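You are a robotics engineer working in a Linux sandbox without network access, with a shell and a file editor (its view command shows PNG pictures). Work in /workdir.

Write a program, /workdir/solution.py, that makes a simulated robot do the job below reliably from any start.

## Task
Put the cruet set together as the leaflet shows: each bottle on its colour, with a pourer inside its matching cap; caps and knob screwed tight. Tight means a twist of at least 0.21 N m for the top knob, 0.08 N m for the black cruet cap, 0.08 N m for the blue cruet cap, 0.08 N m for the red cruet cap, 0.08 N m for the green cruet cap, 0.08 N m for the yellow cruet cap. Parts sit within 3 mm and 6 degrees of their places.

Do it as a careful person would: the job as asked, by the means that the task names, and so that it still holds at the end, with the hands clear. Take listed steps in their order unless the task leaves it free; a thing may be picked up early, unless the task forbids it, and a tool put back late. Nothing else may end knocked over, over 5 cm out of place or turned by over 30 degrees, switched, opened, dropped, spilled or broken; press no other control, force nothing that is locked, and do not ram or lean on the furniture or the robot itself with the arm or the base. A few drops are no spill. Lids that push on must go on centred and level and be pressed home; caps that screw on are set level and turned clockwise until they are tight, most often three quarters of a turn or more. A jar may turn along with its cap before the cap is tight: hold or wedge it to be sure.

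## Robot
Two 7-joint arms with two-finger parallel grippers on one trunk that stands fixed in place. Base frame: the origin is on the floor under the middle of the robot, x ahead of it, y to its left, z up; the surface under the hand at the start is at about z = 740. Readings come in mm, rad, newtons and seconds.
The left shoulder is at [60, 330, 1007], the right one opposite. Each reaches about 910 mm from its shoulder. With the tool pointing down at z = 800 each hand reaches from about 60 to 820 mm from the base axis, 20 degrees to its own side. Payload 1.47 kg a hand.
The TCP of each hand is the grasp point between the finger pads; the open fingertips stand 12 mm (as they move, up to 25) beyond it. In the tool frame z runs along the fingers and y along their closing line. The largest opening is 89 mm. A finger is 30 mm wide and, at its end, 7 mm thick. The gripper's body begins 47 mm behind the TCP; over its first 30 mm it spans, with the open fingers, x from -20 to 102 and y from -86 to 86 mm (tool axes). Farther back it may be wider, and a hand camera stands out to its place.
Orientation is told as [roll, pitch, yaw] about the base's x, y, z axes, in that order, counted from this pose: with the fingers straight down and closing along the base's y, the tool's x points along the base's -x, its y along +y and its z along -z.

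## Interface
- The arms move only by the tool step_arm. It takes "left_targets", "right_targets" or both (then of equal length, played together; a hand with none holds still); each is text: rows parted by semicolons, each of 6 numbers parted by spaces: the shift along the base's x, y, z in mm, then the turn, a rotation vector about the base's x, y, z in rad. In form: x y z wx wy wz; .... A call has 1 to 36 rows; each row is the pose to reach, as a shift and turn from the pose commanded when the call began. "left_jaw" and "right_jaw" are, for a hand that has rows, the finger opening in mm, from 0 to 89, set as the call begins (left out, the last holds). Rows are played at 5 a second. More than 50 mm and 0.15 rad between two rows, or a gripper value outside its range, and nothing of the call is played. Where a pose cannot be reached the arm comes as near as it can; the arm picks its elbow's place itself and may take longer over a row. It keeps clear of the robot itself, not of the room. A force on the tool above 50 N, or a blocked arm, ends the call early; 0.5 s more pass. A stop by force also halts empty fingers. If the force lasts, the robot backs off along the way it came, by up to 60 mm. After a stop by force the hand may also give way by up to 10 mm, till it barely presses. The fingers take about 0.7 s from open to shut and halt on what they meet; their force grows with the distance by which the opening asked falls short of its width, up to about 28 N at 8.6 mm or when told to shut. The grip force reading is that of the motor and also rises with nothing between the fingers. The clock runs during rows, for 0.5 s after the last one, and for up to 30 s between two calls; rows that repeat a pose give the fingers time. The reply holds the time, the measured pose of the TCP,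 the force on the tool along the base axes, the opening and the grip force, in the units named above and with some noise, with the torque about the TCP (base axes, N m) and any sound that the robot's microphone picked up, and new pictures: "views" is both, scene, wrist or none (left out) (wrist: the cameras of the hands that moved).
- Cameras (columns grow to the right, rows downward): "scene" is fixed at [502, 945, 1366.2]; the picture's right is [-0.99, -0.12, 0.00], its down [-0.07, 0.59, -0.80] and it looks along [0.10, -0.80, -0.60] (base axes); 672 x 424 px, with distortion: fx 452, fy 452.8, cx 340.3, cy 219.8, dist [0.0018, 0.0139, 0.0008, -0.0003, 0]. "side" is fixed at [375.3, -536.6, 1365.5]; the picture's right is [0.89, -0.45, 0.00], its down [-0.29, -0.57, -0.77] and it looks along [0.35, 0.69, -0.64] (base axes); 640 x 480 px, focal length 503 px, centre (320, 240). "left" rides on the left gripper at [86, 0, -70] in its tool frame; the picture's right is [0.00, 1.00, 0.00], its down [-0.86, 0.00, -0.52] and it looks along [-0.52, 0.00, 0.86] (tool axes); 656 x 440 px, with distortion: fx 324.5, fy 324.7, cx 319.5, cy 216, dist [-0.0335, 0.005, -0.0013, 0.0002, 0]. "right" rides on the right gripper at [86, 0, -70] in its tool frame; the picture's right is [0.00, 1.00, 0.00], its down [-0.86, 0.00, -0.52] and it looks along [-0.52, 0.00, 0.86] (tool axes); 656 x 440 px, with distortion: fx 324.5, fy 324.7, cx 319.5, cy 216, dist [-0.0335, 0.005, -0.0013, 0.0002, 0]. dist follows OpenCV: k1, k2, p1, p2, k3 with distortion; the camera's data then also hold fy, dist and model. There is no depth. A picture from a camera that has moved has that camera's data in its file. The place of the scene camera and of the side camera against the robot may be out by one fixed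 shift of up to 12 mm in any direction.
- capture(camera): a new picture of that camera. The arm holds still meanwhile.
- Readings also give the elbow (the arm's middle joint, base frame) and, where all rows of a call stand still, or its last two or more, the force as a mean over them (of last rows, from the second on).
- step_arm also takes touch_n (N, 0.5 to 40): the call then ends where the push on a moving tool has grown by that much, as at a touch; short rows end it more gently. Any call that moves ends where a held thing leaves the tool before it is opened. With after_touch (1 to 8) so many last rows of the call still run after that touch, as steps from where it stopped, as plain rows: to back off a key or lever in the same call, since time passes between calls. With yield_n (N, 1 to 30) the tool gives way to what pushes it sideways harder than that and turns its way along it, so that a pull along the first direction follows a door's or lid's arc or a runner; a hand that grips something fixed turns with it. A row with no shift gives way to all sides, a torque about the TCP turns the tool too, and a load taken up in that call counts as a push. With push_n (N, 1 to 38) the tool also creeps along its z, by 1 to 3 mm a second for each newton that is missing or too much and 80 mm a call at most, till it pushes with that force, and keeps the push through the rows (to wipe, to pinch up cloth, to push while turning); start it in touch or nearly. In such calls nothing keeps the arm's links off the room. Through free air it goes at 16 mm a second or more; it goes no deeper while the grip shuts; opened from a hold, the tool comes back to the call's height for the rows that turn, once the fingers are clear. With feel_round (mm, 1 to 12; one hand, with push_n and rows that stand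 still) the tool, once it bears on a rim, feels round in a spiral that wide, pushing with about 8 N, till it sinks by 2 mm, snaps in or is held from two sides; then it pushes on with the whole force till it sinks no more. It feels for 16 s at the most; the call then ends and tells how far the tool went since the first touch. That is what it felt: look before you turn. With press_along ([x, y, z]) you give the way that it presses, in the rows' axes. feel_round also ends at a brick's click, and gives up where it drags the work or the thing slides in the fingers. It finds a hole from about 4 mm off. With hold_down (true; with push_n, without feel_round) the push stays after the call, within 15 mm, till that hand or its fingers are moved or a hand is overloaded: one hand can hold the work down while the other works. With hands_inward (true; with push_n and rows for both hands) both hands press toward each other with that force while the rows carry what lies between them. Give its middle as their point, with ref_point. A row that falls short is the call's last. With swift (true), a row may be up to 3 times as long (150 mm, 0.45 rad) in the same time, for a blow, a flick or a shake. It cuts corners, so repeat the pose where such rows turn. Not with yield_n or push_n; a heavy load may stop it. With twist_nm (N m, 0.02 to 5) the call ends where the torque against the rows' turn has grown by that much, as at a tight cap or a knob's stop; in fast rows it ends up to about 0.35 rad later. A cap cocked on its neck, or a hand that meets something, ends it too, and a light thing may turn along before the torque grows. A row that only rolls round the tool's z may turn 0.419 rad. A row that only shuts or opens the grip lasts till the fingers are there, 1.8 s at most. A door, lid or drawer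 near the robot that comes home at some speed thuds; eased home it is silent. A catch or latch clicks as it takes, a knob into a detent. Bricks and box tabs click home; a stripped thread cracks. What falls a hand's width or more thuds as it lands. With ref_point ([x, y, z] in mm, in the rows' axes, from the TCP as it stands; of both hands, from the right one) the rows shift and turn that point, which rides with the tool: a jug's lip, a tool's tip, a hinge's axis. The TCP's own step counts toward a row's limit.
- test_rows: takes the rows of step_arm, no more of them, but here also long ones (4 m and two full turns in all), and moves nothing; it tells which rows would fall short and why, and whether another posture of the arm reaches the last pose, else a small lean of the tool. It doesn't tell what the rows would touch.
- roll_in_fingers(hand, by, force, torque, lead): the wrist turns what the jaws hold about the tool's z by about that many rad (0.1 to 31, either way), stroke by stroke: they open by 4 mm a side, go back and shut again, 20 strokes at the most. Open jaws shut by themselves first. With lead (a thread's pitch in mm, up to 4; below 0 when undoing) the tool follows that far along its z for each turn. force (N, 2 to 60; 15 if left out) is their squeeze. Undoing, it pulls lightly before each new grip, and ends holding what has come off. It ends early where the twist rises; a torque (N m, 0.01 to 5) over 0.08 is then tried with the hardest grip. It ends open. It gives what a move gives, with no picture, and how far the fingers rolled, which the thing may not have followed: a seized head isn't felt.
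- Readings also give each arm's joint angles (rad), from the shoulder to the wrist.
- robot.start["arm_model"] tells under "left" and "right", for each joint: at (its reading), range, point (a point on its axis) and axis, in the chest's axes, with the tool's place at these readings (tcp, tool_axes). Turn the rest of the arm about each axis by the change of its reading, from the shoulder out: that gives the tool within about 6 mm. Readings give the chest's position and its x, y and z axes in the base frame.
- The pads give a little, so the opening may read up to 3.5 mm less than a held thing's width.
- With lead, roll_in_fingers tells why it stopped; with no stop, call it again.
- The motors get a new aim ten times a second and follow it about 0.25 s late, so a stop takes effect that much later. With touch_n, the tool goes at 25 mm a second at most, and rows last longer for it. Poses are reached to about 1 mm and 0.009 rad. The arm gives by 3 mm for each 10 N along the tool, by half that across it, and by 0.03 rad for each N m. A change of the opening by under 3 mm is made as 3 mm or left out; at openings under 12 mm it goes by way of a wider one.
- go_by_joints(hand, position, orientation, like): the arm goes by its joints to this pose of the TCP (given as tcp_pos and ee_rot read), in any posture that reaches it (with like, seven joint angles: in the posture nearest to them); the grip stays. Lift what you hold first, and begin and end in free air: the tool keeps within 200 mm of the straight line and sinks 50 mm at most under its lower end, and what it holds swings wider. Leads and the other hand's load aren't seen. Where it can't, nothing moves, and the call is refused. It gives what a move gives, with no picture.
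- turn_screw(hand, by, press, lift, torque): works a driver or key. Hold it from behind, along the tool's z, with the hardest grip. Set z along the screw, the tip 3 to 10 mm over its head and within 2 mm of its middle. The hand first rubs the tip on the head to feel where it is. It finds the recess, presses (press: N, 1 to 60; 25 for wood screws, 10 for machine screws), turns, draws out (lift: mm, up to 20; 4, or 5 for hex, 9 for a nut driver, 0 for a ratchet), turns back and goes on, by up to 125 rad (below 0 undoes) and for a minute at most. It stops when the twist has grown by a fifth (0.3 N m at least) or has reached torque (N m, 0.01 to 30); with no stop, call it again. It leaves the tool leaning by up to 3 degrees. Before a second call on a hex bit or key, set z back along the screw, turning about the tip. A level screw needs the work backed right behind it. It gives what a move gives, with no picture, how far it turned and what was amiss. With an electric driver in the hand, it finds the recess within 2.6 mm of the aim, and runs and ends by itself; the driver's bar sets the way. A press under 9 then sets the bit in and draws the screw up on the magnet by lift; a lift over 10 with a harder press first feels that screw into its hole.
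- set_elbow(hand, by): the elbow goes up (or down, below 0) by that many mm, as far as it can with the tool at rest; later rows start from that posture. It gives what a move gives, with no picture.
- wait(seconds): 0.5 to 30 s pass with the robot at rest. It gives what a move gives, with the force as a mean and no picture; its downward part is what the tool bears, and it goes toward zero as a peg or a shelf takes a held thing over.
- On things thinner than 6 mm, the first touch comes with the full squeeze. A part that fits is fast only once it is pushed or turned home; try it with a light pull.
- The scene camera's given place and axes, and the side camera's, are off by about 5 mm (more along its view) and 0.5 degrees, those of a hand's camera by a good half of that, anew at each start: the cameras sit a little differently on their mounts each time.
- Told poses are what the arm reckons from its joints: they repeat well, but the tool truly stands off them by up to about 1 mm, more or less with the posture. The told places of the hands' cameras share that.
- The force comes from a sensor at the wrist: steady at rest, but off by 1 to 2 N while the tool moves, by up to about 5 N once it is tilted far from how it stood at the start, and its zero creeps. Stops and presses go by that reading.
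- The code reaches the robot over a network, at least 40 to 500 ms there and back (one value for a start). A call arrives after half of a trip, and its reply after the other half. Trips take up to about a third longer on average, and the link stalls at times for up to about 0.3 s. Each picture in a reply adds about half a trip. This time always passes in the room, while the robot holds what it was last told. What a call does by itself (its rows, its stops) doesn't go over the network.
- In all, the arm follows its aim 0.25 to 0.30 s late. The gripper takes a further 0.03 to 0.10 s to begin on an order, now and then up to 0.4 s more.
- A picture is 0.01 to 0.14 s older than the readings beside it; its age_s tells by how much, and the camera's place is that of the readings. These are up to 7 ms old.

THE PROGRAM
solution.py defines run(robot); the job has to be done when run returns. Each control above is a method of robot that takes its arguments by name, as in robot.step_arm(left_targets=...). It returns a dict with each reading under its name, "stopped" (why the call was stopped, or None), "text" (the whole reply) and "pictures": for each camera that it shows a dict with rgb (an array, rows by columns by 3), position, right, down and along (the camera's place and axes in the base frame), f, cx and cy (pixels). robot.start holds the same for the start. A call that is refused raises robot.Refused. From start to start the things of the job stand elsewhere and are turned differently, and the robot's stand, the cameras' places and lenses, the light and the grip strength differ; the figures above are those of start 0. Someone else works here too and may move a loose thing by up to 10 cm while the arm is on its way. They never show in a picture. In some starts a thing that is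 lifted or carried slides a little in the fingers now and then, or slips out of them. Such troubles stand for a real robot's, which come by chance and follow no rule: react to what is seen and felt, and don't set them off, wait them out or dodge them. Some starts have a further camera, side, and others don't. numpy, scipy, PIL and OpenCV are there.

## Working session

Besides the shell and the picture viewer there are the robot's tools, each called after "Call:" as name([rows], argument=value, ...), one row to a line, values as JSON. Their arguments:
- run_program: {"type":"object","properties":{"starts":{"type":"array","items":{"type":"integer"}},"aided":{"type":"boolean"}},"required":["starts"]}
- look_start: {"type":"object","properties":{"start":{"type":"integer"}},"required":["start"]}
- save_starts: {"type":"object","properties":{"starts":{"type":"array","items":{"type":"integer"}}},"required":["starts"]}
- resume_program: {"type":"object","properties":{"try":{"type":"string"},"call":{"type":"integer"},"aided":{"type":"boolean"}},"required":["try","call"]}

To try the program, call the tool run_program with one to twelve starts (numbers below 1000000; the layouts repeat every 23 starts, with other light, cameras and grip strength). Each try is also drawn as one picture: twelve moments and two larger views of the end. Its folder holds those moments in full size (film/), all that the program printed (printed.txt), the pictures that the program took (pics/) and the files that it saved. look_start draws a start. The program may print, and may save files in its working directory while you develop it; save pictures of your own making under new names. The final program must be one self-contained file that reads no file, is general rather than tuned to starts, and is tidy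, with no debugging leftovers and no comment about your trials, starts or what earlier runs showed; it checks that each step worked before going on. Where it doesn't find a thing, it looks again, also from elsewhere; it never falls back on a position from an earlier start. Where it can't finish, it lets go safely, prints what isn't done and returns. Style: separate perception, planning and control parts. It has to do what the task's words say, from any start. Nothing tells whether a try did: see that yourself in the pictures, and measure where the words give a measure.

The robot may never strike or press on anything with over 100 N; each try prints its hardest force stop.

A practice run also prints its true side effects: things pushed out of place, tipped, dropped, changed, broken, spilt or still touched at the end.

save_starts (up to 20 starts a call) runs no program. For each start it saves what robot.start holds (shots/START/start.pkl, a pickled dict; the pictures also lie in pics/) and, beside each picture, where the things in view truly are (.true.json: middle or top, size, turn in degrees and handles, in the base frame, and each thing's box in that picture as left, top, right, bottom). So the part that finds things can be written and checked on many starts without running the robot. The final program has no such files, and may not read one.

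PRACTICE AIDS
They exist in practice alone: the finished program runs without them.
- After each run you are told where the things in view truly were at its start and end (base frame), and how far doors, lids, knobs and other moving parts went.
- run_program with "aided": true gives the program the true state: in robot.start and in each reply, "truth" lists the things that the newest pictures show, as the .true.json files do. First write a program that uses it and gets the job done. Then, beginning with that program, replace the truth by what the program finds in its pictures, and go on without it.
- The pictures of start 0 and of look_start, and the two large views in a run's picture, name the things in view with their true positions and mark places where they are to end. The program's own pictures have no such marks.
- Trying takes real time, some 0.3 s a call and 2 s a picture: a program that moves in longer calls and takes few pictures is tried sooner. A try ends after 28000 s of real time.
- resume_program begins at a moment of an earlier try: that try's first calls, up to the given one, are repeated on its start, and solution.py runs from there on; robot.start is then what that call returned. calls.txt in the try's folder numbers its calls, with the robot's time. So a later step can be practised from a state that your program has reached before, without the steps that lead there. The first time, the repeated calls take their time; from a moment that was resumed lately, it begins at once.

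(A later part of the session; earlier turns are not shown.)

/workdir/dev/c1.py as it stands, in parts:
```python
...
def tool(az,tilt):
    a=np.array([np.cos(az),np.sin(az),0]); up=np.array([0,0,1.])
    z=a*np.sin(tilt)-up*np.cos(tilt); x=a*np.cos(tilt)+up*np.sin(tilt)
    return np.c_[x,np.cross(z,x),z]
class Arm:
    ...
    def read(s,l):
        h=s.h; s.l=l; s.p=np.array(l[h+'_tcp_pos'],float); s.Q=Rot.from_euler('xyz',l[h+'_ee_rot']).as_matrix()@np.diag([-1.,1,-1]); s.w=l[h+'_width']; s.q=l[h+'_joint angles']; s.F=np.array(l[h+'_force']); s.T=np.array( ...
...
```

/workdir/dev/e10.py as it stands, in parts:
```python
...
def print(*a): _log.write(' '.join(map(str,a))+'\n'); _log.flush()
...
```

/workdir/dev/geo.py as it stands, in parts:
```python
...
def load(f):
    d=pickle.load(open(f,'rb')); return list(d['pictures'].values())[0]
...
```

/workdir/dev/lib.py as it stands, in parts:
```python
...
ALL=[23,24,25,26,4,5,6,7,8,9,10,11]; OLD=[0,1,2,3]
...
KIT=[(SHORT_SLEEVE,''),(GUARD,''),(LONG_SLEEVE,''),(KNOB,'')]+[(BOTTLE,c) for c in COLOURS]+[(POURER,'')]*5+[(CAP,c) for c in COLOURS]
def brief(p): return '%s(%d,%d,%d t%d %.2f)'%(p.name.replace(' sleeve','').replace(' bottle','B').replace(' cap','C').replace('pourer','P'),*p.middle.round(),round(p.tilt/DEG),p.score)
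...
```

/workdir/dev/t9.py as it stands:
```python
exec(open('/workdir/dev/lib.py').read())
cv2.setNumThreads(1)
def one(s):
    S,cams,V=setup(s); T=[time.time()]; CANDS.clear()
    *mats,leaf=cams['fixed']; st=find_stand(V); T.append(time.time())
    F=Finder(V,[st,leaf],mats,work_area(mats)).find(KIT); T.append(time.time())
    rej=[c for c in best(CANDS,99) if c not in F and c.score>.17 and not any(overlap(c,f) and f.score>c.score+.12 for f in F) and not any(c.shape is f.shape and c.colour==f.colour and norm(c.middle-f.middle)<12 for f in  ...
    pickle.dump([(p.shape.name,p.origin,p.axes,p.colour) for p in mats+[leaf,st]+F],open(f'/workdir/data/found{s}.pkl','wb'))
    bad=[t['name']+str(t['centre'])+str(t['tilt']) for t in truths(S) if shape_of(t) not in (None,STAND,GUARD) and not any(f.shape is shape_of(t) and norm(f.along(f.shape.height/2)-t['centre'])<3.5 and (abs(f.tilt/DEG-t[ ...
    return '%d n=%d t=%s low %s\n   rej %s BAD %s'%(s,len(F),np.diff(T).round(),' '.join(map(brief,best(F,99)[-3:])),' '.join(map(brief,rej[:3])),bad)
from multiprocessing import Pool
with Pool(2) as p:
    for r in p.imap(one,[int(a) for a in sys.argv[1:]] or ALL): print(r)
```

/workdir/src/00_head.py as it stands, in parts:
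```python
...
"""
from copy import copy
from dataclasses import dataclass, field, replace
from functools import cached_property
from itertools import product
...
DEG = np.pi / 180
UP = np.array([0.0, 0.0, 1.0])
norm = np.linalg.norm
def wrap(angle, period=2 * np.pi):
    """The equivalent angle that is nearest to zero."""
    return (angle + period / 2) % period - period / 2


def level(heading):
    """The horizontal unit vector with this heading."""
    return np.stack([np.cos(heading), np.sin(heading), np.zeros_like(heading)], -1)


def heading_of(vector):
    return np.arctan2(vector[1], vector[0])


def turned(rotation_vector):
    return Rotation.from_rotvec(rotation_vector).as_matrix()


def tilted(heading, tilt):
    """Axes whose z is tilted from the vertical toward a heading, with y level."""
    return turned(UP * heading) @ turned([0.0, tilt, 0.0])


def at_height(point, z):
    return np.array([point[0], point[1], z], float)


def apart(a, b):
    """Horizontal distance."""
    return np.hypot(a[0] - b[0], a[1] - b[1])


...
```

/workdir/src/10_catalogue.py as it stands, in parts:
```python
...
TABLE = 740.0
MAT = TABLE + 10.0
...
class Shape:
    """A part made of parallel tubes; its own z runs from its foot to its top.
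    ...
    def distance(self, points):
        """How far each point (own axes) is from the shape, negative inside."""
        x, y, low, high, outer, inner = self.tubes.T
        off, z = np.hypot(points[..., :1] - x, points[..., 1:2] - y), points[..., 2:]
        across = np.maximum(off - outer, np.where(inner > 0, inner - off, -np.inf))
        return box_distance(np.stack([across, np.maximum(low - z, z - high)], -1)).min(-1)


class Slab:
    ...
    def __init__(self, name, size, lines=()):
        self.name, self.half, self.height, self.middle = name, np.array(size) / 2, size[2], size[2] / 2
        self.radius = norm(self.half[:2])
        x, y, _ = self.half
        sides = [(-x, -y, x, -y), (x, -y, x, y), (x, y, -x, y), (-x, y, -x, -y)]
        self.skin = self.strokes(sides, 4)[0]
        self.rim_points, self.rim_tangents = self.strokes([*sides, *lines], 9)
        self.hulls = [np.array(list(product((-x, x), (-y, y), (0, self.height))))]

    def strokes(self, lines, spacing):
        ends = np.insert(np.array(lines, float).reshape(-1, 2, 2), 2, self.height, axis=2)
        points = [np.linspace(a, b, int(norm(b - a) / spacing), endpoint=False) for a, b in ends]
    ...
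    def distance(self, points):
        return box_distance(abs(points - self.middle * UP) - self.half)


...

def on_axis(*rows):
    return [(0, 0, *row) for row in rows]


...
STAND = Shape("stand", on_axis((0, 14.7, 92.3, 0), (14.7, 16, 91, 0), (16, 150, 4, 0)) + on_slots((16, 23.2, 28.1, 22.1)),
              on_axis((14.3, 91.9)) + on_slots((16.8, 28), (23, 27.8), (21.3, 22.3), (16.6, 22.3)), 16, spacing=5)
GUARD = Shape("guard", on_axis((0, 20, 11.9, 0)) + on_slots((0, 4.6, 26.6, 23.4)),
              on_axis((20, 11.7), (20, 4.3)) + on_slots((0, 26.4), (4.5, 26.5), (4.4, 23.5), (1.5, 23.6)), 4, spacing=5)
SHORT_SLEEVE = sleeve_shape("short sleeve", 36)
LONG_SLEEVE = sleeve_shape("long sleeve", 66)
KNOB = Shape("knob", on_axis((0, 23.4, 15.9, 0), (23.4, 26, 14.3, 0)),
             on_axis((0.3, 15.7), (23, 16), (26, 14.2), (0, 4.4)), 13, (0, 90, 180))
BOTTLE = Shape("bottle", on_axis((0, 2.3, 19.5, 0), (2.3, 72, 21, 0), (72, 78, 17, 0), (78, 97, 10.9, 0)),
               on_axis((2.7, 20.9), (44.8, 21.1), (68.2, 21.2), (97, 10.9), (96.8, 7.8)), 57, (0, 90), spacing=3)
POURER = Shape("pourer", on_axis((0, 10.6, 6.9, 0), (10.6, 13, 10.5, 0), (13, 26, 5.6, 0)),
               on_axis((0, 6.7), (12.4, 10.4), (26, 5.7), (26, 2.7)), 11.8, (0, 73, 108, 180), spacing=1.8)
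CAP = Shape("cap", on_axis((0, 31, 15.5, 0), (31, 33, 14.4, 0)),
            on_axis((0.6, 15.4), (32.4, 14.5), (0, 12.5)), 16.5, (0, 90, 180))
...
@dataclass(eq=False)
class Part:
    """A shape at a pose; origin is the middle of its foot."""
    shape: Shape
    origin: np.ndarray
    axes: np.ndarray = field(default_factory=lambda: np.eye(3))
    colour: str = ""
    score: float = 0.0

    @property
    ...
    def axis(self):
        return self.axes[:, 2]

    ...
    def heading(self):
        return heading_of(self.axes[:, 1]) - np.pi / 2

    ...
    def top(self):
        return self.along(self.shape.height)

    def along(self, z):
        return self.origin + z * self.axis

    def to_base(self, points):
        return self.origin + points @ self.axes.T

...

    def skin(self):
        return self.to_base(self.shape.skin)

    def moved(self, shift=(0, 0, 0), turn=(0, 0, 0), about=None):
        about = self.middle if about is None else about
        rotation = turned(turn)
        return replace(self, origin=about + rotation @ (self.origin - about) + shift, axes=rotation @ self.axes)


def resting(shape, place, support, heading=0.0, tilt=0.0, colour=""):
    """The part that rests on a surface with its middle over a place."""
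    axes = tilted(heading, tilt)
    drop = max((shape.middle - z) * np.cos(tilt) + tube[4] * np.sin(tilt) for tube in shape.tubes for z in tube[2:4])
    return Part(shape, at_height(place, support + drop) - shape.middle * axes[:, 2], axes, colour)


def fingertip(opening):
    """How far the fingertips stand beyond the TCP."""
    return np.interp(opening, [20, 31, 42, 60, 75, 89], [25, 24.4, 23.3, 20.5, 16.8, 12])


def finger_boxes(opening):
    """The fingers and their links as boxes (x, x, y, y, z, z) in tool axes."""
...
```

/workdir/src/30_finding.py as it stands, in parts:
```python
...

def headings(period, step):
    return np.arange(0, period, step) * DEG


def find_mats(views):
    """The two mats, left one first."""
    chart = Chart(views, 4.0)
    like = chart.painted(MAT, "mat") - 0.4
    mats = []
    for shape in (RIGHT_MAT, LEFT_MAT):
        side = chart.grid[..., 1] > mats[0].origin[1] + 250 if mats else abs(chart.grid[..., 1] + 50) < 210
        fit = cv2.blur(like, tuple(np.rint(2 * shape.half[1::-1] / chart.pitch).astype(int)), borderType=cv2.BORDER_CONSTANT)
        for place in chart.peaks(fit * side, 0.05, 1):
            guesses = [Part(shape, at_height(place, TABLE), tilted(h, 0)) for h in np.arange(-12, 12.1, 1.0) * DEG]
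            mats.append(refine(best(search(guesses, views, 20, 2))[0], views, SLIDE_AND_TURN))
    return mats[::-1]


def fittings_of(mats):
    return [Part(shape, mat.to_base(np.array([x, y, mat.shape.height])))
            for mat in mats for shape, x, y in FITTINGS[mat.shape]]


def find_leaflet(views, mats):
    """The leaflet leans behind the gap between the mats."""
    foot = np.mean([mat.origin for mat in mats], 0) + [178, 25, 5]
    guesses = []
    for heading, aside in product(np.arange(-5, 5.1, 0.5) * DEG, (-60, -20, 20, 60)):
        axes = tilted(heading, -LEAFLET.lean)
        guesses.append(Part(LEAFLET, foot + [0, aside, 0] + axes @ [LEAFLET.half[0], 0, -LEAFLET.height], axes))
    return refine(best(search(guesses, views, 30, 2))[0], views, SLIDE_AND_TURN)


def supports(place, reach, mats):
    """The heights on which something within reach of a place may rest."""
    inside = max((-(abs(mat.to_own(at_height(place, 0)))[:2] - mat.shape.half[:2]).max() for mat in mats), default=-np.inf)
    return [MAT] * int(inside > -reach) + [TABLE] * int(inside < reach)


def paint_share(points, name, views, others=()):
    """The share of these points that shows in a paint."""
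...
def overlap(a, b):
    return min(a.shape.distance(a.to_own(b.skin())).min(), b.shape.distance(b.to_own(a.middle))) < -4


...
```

```bash
cd /workdir && python - <<'E'
p='src/30_finding.py'; s=open(p).read()
s=s.replace('''    return min(a.shape.distance(a.to_own(b.skin())).min(), b.shape.distance(b.to_own(a.middle))) < -4''','''    depth = -min(a.shape.distance(a.to_own(b.skin())).min(), b.shape.distance(b.to_own(a.middle)))
    return depth > 4 or norm(a.middle - b.middle) < 12''')
s=s.replace('''def headings(period, step):
    return np.arange(0, period, step) * DEG


''','')
open(p,'w').write(s)
p='src/00_head.py'; s=open(p).read()
s+='''def headings(period, step):
    """Headings that part a period evenly; both are given in degrees."""
    return np.arange(0, period, step) * DEG


def hand_axes(heading, lean=0.0, toward=None):
    """Tool axes: pointing down with the camera on the side of a heading, then leant toward it or toward another."""
    return turned(lean * np.cross(level(heading if toward is None else toward), UP)) @ tilted(heading, 0) * [1, -1, -1]


class Frame:
    """Something with an origin and axes."""

    def to_base(self, points):
        return self.origin + points @ self.axes.T

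    def to_own(self, points):
        return (points - self.origin) @ self.axes

    def moved(self, shift=(0, 0, 0), turn=(0, 0, 0), about=None):
        about = self.middle if about is None else about
        rotation = turned(turn)
        return replace(self, origin=about + rotation @ (self.origin - about) + shift, axes=rotation @ self.axes)

    def raised(self, by):
        return replace(self, origin=self.origin + by * UP)

    def carried(self, before, after):
        """Where this ends if it rides on a frame that goes from one pose to another."""
        return replace(self, origin=after.to_base(before.to_own(self.origin)), axes=after.axes @ before.axes.T @ self.axes)


@dataclass(eq=False)
class Pose(Frame):
    """A pose of a tool."""
    origin: np.ndarray
    axes: np.ndarray

    @property
    def middle(self):
        return self.origin


'''
open(p,'w').write(s)
p='src/10_catalogue.py'; s=open(p).read()
s=s.replace("class Part:","class Part(Frame):")
a=s.index("    def to_base(self, points):"); b=s.index("    def skin(self):"); s=s[:a]+s[b:]
a=s.index("\n    def moved(self"); b=s.index("\n\ndef resting"); s=s[:a]+s[b:]
s+='''# The rest of the hand: palm, body, plug, camera and wrist.
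HAND_BOXES = np.array([(-22, 37, -50, 50, -70, -47), (-38, 38, -50, 50, -150, -70), (-56, -30, -18, 18, -118, -80),
                       (37, 106, -24, 24, -105, -62), (-42, 42, -42, 42, -290, -150)], float)

# Where the fingers take a part that stands or lies: height on its axis and width there.
STANDING_GRIP = {SHORT_SLEEVE: (30, 17.7), LONG_SLEEVE: (54, 17.7), GUARD: (17, 24), KNOB: (16, 31.9),
                 BOTTLE: (92, 22), POURER: (23, 11.2), CAP: (28, 31), STAND: (132, 8)}
LYING_GRIP = {SHORT_SLEEVE: (21, 17.7), LONG_SLEEVE: (38, 17.7), KNOB: (16, 31.9),
              BOTTLE: (55, 42), POURER: (11.8, 21), CAP: (20, 31)}


'''
open(p,'w').write(s)
E
cat > src/40_planning.py <<'E'
# --------------------------------------------------------------------------------------------
# Planning: reach, clearance and routes
# --------------------------------------------------------------------------------------------

def box_points(boxes, spacing):
    """Points all over the faces of boxes."""
    found = []
    for box in boxes:
        bounds = box.reshape(3, 2)
        grid = np.array(list(product(*(np.linspace(a, b, int(np.ceil((b - a) / spacing)) + 1) for a, b in bounds))))
        found.append(grid[((grid == bounds[:, 0]) | (grid == bounds[:, 1])).any(1)])
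    return np.vstack(found)


@lru_cache(maxsize=None)
def hand_points(opening):
    """Points on the fingers, closely spaced, and on the rest of the hand (tool axes)."""
    boxes = finger_boxes(opening)
    slim = boxes[:, 4] > fingertip(opening) - 50
    return box_points(boxes[slim], 4), box_points([*boxes[~slim], *HAND_BOXES], 14)


class Relief:
    """The height of whatever stands on the table, on a grid of 1 mm."""
    CORNER, SIZE = np.array([200, -450]), np.array([780, 1250])

    def __init__(self, things):
        heights = np.full(self.SIZE, TABLE, np.float32)
        hulls = [thing.to_base(hull) for thing in things for hull in thing.shape.hulls]
        for hull in sorted(hulls, key=lambda points: points[:, 2].max()):
            cells = np.rint(hull[:, :2] - self.CORNER).astype(np.int32)
            cv2.fillConvexPoly(heights, cv2.convexHull(cells[:, ::-1].copy()), float(hull[:, 2].max()))
        self.widened = {0: heights}

    def under(self, points, margin=0):
        """The greatest height within a margin of each point."""
        if margin not in self.widened:
            known = max(m for m in self.widened if m < margin)
            heights = self.widened[known]
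            for m in range(known, margin):
                heights = cv2.dilate(heights, cv2.getStructuringElement((cv2.MORPH_CROSS, cv2.MORPH_RECT)[m % 2], (3, 3)))
            self.widened[margin] = heights
        cells = np.clip(np.rint(points[..., :2] - self.CORNER).astype(int), 0, self.SIZE - 1)
        return self.widened[margin][cells[..., 0], cells[..., 1]]

    def depth(self, points, margin=0):
        """How far the points have to rise to keep that margin from everything."""
        return (self.under(points, margin) - points[:, 2]).max()


class Reach:
    """The geometry of one arm. A pose's coordinates are its place, its heading and its lean as a rotation vector."""
    STRETCH, FOLDED = 638, 215  # shoulder to wrist
    TWIST = 2.5  # of the heading from straight outward
    WRIST = box_points(np.array([(-120, 45, -50, 50, -50, 0)], float), 25)

    def __init__(self, side):
        self.side = side
        self.shoulder = np.array([60.0, 330.0 if side == "left" else -330.0, 1007.0])

    def outward(self, place):
        return heading_of(place[:2] - self.shoulder[:2])

    def coordinates(self, pose):
        pointing, outward = pose.axes[:, 2], self.outward(pose.origin)
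        lean = np.array([pointing[1], -pointing[0], 0]) / np.sinc(np.arccos(min(1.0, -pointing[2])) / np.pi)
        heading = heading_of(turned(-lean) @ pose.axes[:, 0])
        return np.array([*pose.origin, outward + wrap(heading - outward), *lean[:2]])

    @staticmethod
    def pose_at(coordinates):
        return Pose(coordinates[:3], turned([*coordinates[4:], 0]) @ hand_axes(coordinates[3]))

    def wrist(self, pose):
        outward = self.outward(pose.origin)
        offset = turned([*self.coordinates(pose)[4:], 0]) @ (247 * UP - 76 * level(outward))
        return Pose(pose.origin + offset, tilted(outward, 0))

    def twist(self, pose):
        return self.coordinates(pose)[3] - self.outward(pose.origin)

    def allows(self, pose):
        span = self.wrist(pose).origin - self.shoulder
        return abs(self.twist(pose)) < self.TWIST and self.FOLDED < norm(span) < self.STRETCH

    def bulk(self, pose, opening):
        """Points on the fingers, and on the rest of the hand and the wrist."""
        fingers, rest = (pose.to_base(points) for points in hand_points(round(opening)))
        return fingers, np.vstack([rest, self.wrist(pose).to_base(self.WRIST)])

    def clearance(self, pose, opening, relief):
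        """The room that the hand has to all sides if it comes straight down to a pose; -1 if it has none."""
        fingers, rest = self.bulk(pose, opening)
        room = -1
        for margin in (0, 1, 2, 3, 5, 8):
            if relief.depth(fingers, margin) > -1 or relief.depth(rest, margin + 6) > -4:
                break
            room = margin
        return room

    def above(self, pose, opening, load, relief):
        """The pose, raised till hand and load are well clear of everything."""
        points = np.vstack([*self.bulk(pose, opening), *([load.at(pose).skin()] if load else [])])
        return pose.raised(max(0, relief.depth(points, 14) + 12, MAT + 38 - points[:, 2].min()))

    def route(self, start, goal, opening, load, relief):
        """Poses that lead from above a start to above a goal, no higher than they have to."""
        a, b = self.coordinates(start), self.coordinates(goal)
        way = np.linspace(a, b, 2 + int(max(apart(a, b) / 12, norm(b[3:] - a[3:]) / 0.12)))
        least = np.array([self.above(self.pose_at(c), opening, load, relief).origin[2] for c in way])
        least = ndimage.maximum_filter1d(least, 3)
        way[:, 2] = np.minimum(np.maximum.accumulate(least), np.maximum.accumulate(least[::-1])[::-1])
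        return [self.pose_at(c) for c in way] + [self.above(goal, opening, load, relief)]

    def viewpoint(self, place, axes, opening, load, relief, distance=90):
        """A pose with these axes from which the camera sees a place close by, or None if it is out of reach."""
        pose = self.above(Pose(place - axes @ [40, 0, distance], axes), opening, load, relief)
        return pose if self.allows(pose) else None


# --------------------------------------------------------------------------------------------
# Planning: grasps, and moves that bring a part upright and within the left hand's reach
# --------------------------------------------------------------------------------------------

LEANS = (-38 * DEG, 58.1 * DEG)  # the camera is on the lower side below zero


@dataclass(eq=False)
class Grasp:
    """A hand's pose on a part; it also stands for the load while the hand holds it."""
    side: str
    part: Part
    pose: Pose
    width: float
    opening: float
    merit: float = 0.0

    def at(self, pose):
        """The part when the hand has a pose."""
        return self.part.carried(self.pose, pose)

    def pose_for(self, origin, axes):
        """The pose with these tool axes that puts the part's foot at a point."""
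        return Pose(origin - self.at(Pose(np.zeros(3), axes)).origin, axes)


def stands(part):
    return part.tilt < 15 * DEG


def grip_pose(part, station, width, axes, depth=8.0, aside=0.0):
    """The pose that has a point of the part's axis so deep between the pads and so far off their middle."""
    return Pose(part.along(station) - axes @ [aside, 0, fingertip(width) - depth], axes)


def grip_options(part, straight):
    """Tool axes, height on the part's axis, width, depth and offset on the pads of all ways to take a part."""
    if straight:
        settle = turned(np.cross(UP, part.axis)) if part.shape is GUARD else np.eye(3)
        return [(settle @ hand_axes(h), *STANDING_GRIP[part.shape], 8, 0) for h in headings(360, 7.5)]
    if abs(part.axis[2]) > 0.9:
        grip = (STANDING_GRIP if stands(part) else LYING_GRIP)[part.shape]
        leans = (0, 15, 28, 40) if stands(part) else (-35, 0, 15, 30, 45, 55)
        return [(hand_axes(h, lean * DEG), *grip, depth, aside) for h, lean, depth, aside
                in product(headings(360, 15), leans, (8, 4), (0,) if stands(part) else (-9, 0, 9))]
    across = [turned(roll * DEG * part.axis) @ hand_axes(part.heading + flip, lean * DEG)
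              for flip, lean, roll in product((0, np.pi), (-35, -25, -15, 0, 15, 30, 45, 55), (0, -12, 12, -24, 24))
              if roll == 0 or lean in (-15, 0, 15, 30)]
    options = [(axes, *LYING_GRIP[part.shape], depth, aside) for axes, depth, aside in product(across, (9, 6, 4), (0, -5, 5, -9, 9))]
    if part.shape.height < 75:
        options += [(hand_axes(part.heading + flip, lean * DEG), part.shape.height / 2, part.shape.height, depth, 0)
                    for flip, lean, depth in product((-np.pi / 2, np.pi / 2), (0, 15, 30), (3, 0, -3))]
    return options


def grasps(reach, part, relief, straight=False):
    """The grasps of a part that an arm can come down to, the best first; straight ones are along the part's axis."""
    found = []
    for axes, station, width, depth, aside in grip_options(part, straight):
        pose = grip_pose(part, station, width, axes, depth, aside)
        shut = pose.to_base(hand_points(round(width + 1.5))[0])
        if relief.depth(shut) > -1 or not (reach.allows(pose) and reach.allows(pose.raised(120))):
            continue
        if width != part.shape.height and part.shape.distance(part.to_own(shut)).min() < 0:
            continue
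        rooms = {gap: reach.clearance(pose, width + 2 * gap, relief) for gap in (6, 4, 2.5)}
        gap = max(rooms, key=lambda g: min(g, rooms[g] + 0.5))
        merit = (min(gap, rooms[gap] + 0.5, 3.5) + 0.1 * (gap + rooms[gap]) + 0.3 * depth - 0.1 * abs(aside)
                 - np.arccos(min(1.0, -axes[2, 2])) - 3 * abs(axes[2, 1]) - 0.2 * abs(reach.twist(pose)))
        if rooms[gap] >= 0:
            found.append(Grasp(reach.side, part, pose, width, width + 2 * gap, merit))
    return sorted(found, key=lambda grasp: -grasp.merit)


def free_spots(relief, mats, count=8):
    """Flat free places that suit both arms, the roomiest first."""
    grid = np.array(list(product(np.arange(-260, 0, 15) + mats[1].origin[0], range(-200, 301, 15))))
    heights = relief.under(grid)
    flat = abs(relief.under(grid[:, None] + 30 * level(headings(360, 45))[:, :2]) - heights[:, None]).max(1) < 1
    room = sum(relief.under(grid, margin) < heights + 11 for margin in (30, 45, 60, 80, 100))
    stretch = sum(np.maximum(abs(norm(grid - Reach(side).shoulder[:2], axis=1) - 500) - 30, 0) for side in ("left", "right"))
    spots = []
    for i in np.argsort(stretch / 40 - room + 0.5 * (heights > TABLE) + abs(grid[:, 0] - mats[1].origin[0] + 225) / 200):
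        if flat[i] and room[i] and all(apart(grid[i], spot) > 40 for spot in spots) and len(spots) < count:
            spots.append(at_height(grid[i], heights[i]))
    return spots


def work_left(part):
    """A measure of the handling that a part still needs at a free spot: it is best stood up with its top toward the arm."""
    if stands(part):
        return 10 * part.tilt
    away = abs(wrap(heading_of(-part.axis) - Reach("left").outward(part.origin), np.pi if part.shape in SLEEVES else 2 * np.pi))
    return 10 + 10 * part.tilt + 2 * away


def set_down_leans(grasp):
    """The leans of the hand at which its load can be let go of."""
    x, y, z = grasp.part.axis @ grasp.pose.axes
    if abs(y) > 0.7:
        return [0.0]
    rests = [*grasp.part.shape.rests, *([np.pi] if grasp.part.shape in SLEEVES else [])]
    leans = [wrap(np.arctan2(x, -z) - sign * tilt) for tilt in rests for sign in ((1, -1) if np.sin(tilt) > 0.1 else (1,))]
    return [np.clip(lean, *LEANS) for lean in leans if LEANS[0] - 3 * DEG < lean < LEANS[1] + 3 * DEG]


def set_downs(reach, grasp, spots, relief):
    """Merits and poses of the ways in which a hand can set its load down, the best first."""
    found = []
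    for lean, heading in product(set_down_leans(grasp), headings(360, 20)):
        axes = hand_axes(heading, lean)
        hanging = upmost(grasp.at(Pose(np.zeros(3), axes)))
        foot = at_height(hanging.middle, hanging.skin()[:, 2].min())
        fall = max(0, foot[2] + 1.1 - (hand_points(round(grasp.width))[0] @ axes[2]).min())
        for rank, spot in enumerate(spots if fall < (2.5 if stands(hanging) else 12) else []):
            pose = Pose(spot - foot + fall * UP, axes)
            if not reach.allows(pose) or relief.depth(grasp.at(pose).skin(), 8) > 0.5:
                continue
            if reach.clearance(pose, grasp.width + 12, relief) >= 5 and reach.allows(pose.raised(120)):
                awkward = abs(reach.twist(pose)) * (0.2 + abs(lean))
                found.append((-work_left(upmost(grasp.at(pose))) - 0.3 * fall - 0.3 * rank - awkward, pose))
                break
    return sorted(found, key=lambda option: -option[0])


def transfers(part, relief, mats):
    """Grasps, each with a pose to let go at, that bring a part nearer to standing before the left hand; the best first."""
    spots, found = free_spots(relief, mats), []
    for reach in (Reach("left"), Reach("right")):
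        tried = Counter()
        for grasp in grasps(reach, part, relief):
            slant = tuple(np.rint(8 * part.axis @ grasp.pose.axes))
            tried[slant] += 1
            if tried[slant] <= (2 if stands(part) else 6):
                found += [(grasp.merit + merit, grasp, pose) for merit, pose in set_downs(reach, grasp, spots, relief)[:1]]
    return [option[1:] for option in sorted(found, key=lambda option: -option[0])]


E
python - <<'E'
p='/workdir/src/10_catalogue.py'; s=open(p).read()
s=s.replace('''KNOB = Shape(''','''SLEEVES = (SHORT_SLEEVE, LONG_SLEEVE)
KNOB = Shape(''')
s=s.replace('''def fingertip(''','''def upmost(part):
    """The same part; a sleeve, which is alike at both ends, with its upper end as its top."""
    return part.moved(turn=np.pi * part.axes[:, 1]) if part.shape in SLEEVES and part.axis[2] < -0.5 else part


def fingertip(''')
s=s.replace('''        return heading_of(self.axes[:, 1]) - np.pi / 2''','''        """That of its axis if it lies, else that of its own x."""
        return heading_of(self.axis if abs(self.axis[2]) < 0.9 else self.axes[:, 0])''')
a=s.index("        x, y, _ = self.half\n        self.lean = lean"); b=s.index("def on_axis")
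s=s[:a]+'''        x, y, _ = self.half
        self.lean = lean
        up = np.array([np.sin(lean), 0, np.cos(lean)])
        strips = [np.array(list(product((s, s + x / 12), (-y, y), [self.height]))) for s in np.arange(-12, 12) * x / 12]
        self.hulls = [np.vstack([strip, strip - np.outer((strip - strips[0][0]) @ up, up)]) for strip in strips]


'''+s[b:]
open(p,'w').write(s)
p='/workdir/src/00_head.py'; s=open(p).read()
s=s.replace("from copy import","from collections import Counter\nfrom copy import").replace("import cached_property","import cached_property, lru_cache")
open(p,'w').write(s)
E
cat > dev/t13.py <<'E'
exec(open('/workdir/dev/lib.py').read())
cv2.setNumThreads(1)
def lean(p): return round(np.degrees(np.arccos(min(1,-p.axes[2,2])))*np.sign(p.axes[2,0]+1e-9))
def one(s):
    F=found(s); mats=F[:2]; out='%d:'%s; t0=time.time()
    for kind in KIT:
        P=[f for f in F if f.kind==kind]
        if not P: continue
        p=min(P,key=lambda p:p.origin[0]-p.origin[1]); F.remove(p); rel=Relief(F); o=''
        for hop in range(5):
            G=grasps(Reach('left'),p,rel,True) if stands(p) else []
            if G: o+='' if G[0].merit>5.5 else ' final%.1f'%G[0].merit; break
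            T=transfers(p,rel,mats)
            if not T: o+=' NONE'+brief(p); break
            g,pose=T[0]; q=upmost(g.at(pose))
            o+=' %s%d'%(g.side[0],lean(g.pose))+('' if stands(p) and g.merit>4.5 else '>%d t%d>%d m%.1f'%(lean(pose),round(p.tilt/DEG),round(q.tilt/DEG),g.merit))
            p=resting(q.shape,q.middle,float(rel.under(q.middle)),q.heading,q.shape.rests[np.argmin(abs(q.shape.rests-q.tilt))])
        if o: out+=' |'+brief(p).split('(')[0]+o
    return out+' (%ds)'%(time.time()-t0)
from multiprocessing import Pool
with Pool(2) as p:
    for r in p.imap(one,[int(a) for a in sys.argv[1:]] or ALL): print(r)
E
export OMP_NUM_THREADS=1 OPENBLAS_NUM_THREADS=1; python dev/t9.py 2>&1 | grep -o 'n=[0-9]*\|BAD.*' | tr '\n' ' '; time python dev/t13.py 2>&1 | tail -30
```

```text
n=19 BAD [] n=19 BAD ['pourer[429.0, 36.0, 750.0]108'] n=19 BAD [] n=19 BAD [] n=19 BAD [] n=19 BAD [] n=19 BAD [] n=19 BAD [] n=19 BAD [] n=19 BAD [] n=19 BAD [] n=19 BAD [] 23: |bottle l15 |bottle r0 |bottle l15 |P r30>30 t73>73 m4.7 r-15>58 t73>0 m5.0 |P r15 |P r15 |cap r0 |cap r0 |cap l15 |cap r-35>55 t90>0 m6.0 (10s)
24: |bottle l12>0 t90>90 m6.1 r-35>55 t90>0 m6.7 |bottle l15 |bottle r15 |P l0>-34 t107>73 m6.2 r-15>58 t73>0 m5.0 |P r0 |cap r30>28 t88>90 m6.5 r55>-35 t90>0 m5.8 (20s)
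25: |bottle l15 |bottle r15 |P l-15>58 t73>0 m4.9 |P l15 |P r15 |P r30>30 t108>108 m5.2 l15>-20 t108>73 m5.8 r-15>58 t73>0 m5.0 |cap r0 |cap r15 |cap r-35>54 t89>0 m5.5 (15s)
26: |short l0>0 t90>90 m3.4 r55>-35 t90>0 m3.9 |bottle l15 |bottle r15 |P r15 |P r0 |P r0 |cap r0 |cap r-35>56 t91>0 m5.0 |cap r0 |cap r0 (8s)
4: |short l-35>55 t90>0 m2.4 |bottle l15 |bottle r0 |P r0 |P r0 |P r0 |cap r0 |cap r-35>55 t90>0 m6.1 |cap r0 |cap r15 |cap r55>-34 t89>0 m6.1 (10s)
5: |bottle l15 |bottle l15 |P l15 |P l15 |cap r15 |cap r15 |cap r0 (4s)
6: |bottle l28 |bottle r0 |bottle r15 |bottle r0 |P r0 |P r15 |P r0 |P r15 |cap r0 |cap l-25>-25 t90>90 m6.5 l55>-35 t90>0 m6.1 |cap r0 |cap r30>29 t89>90 m6.6 l55>-35 t90>0 m6.1 |cap r0 (15s)
7: |bottle r15 |bottle r0 |P r0 |P r15 |P r15 |cap l-35>55 t90>0 m5.6 |cap r0 |cap r0 |cap r0 (8s)
8: |short NONEshort(503,481,748 t90 0.00) |bottle l-35>55 t90>0 m5.2 |bottle r0 |bottle r0 |bottle r0 |P r0 |P r0 |P r0 |P r0 |P r0 |cap r0 |cap r0 |cap r30>29 t89>90 m6.0 l55>-35 t90>0 m6.1 |cap r0 (12s)
9: |bottle l-12>0 t90>90 m6.5 l55>-35 t90>0 m6.6 |bottle r28 |bottle r15 |P r0 |P r0 |cap r0 |cap r0 |cap r0 |cap r15 |cap r0 (10s)
10: |bottle l15 |bottle r15 |P l15 |P r30>30 t73>73 m4.3 r-15>58 t73>0 m5.0 |cap r15 (5s)
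11: |bottle r15 |bottle r0 |bottle r0 |bottle r15 |P r0 |P r0 |P r0 |P r15 |cap r0 |cap r15 |cap r15 |cap r15 (5s)
real	1m6.088s
user	2m8.850s
sys	0m0.251s
```

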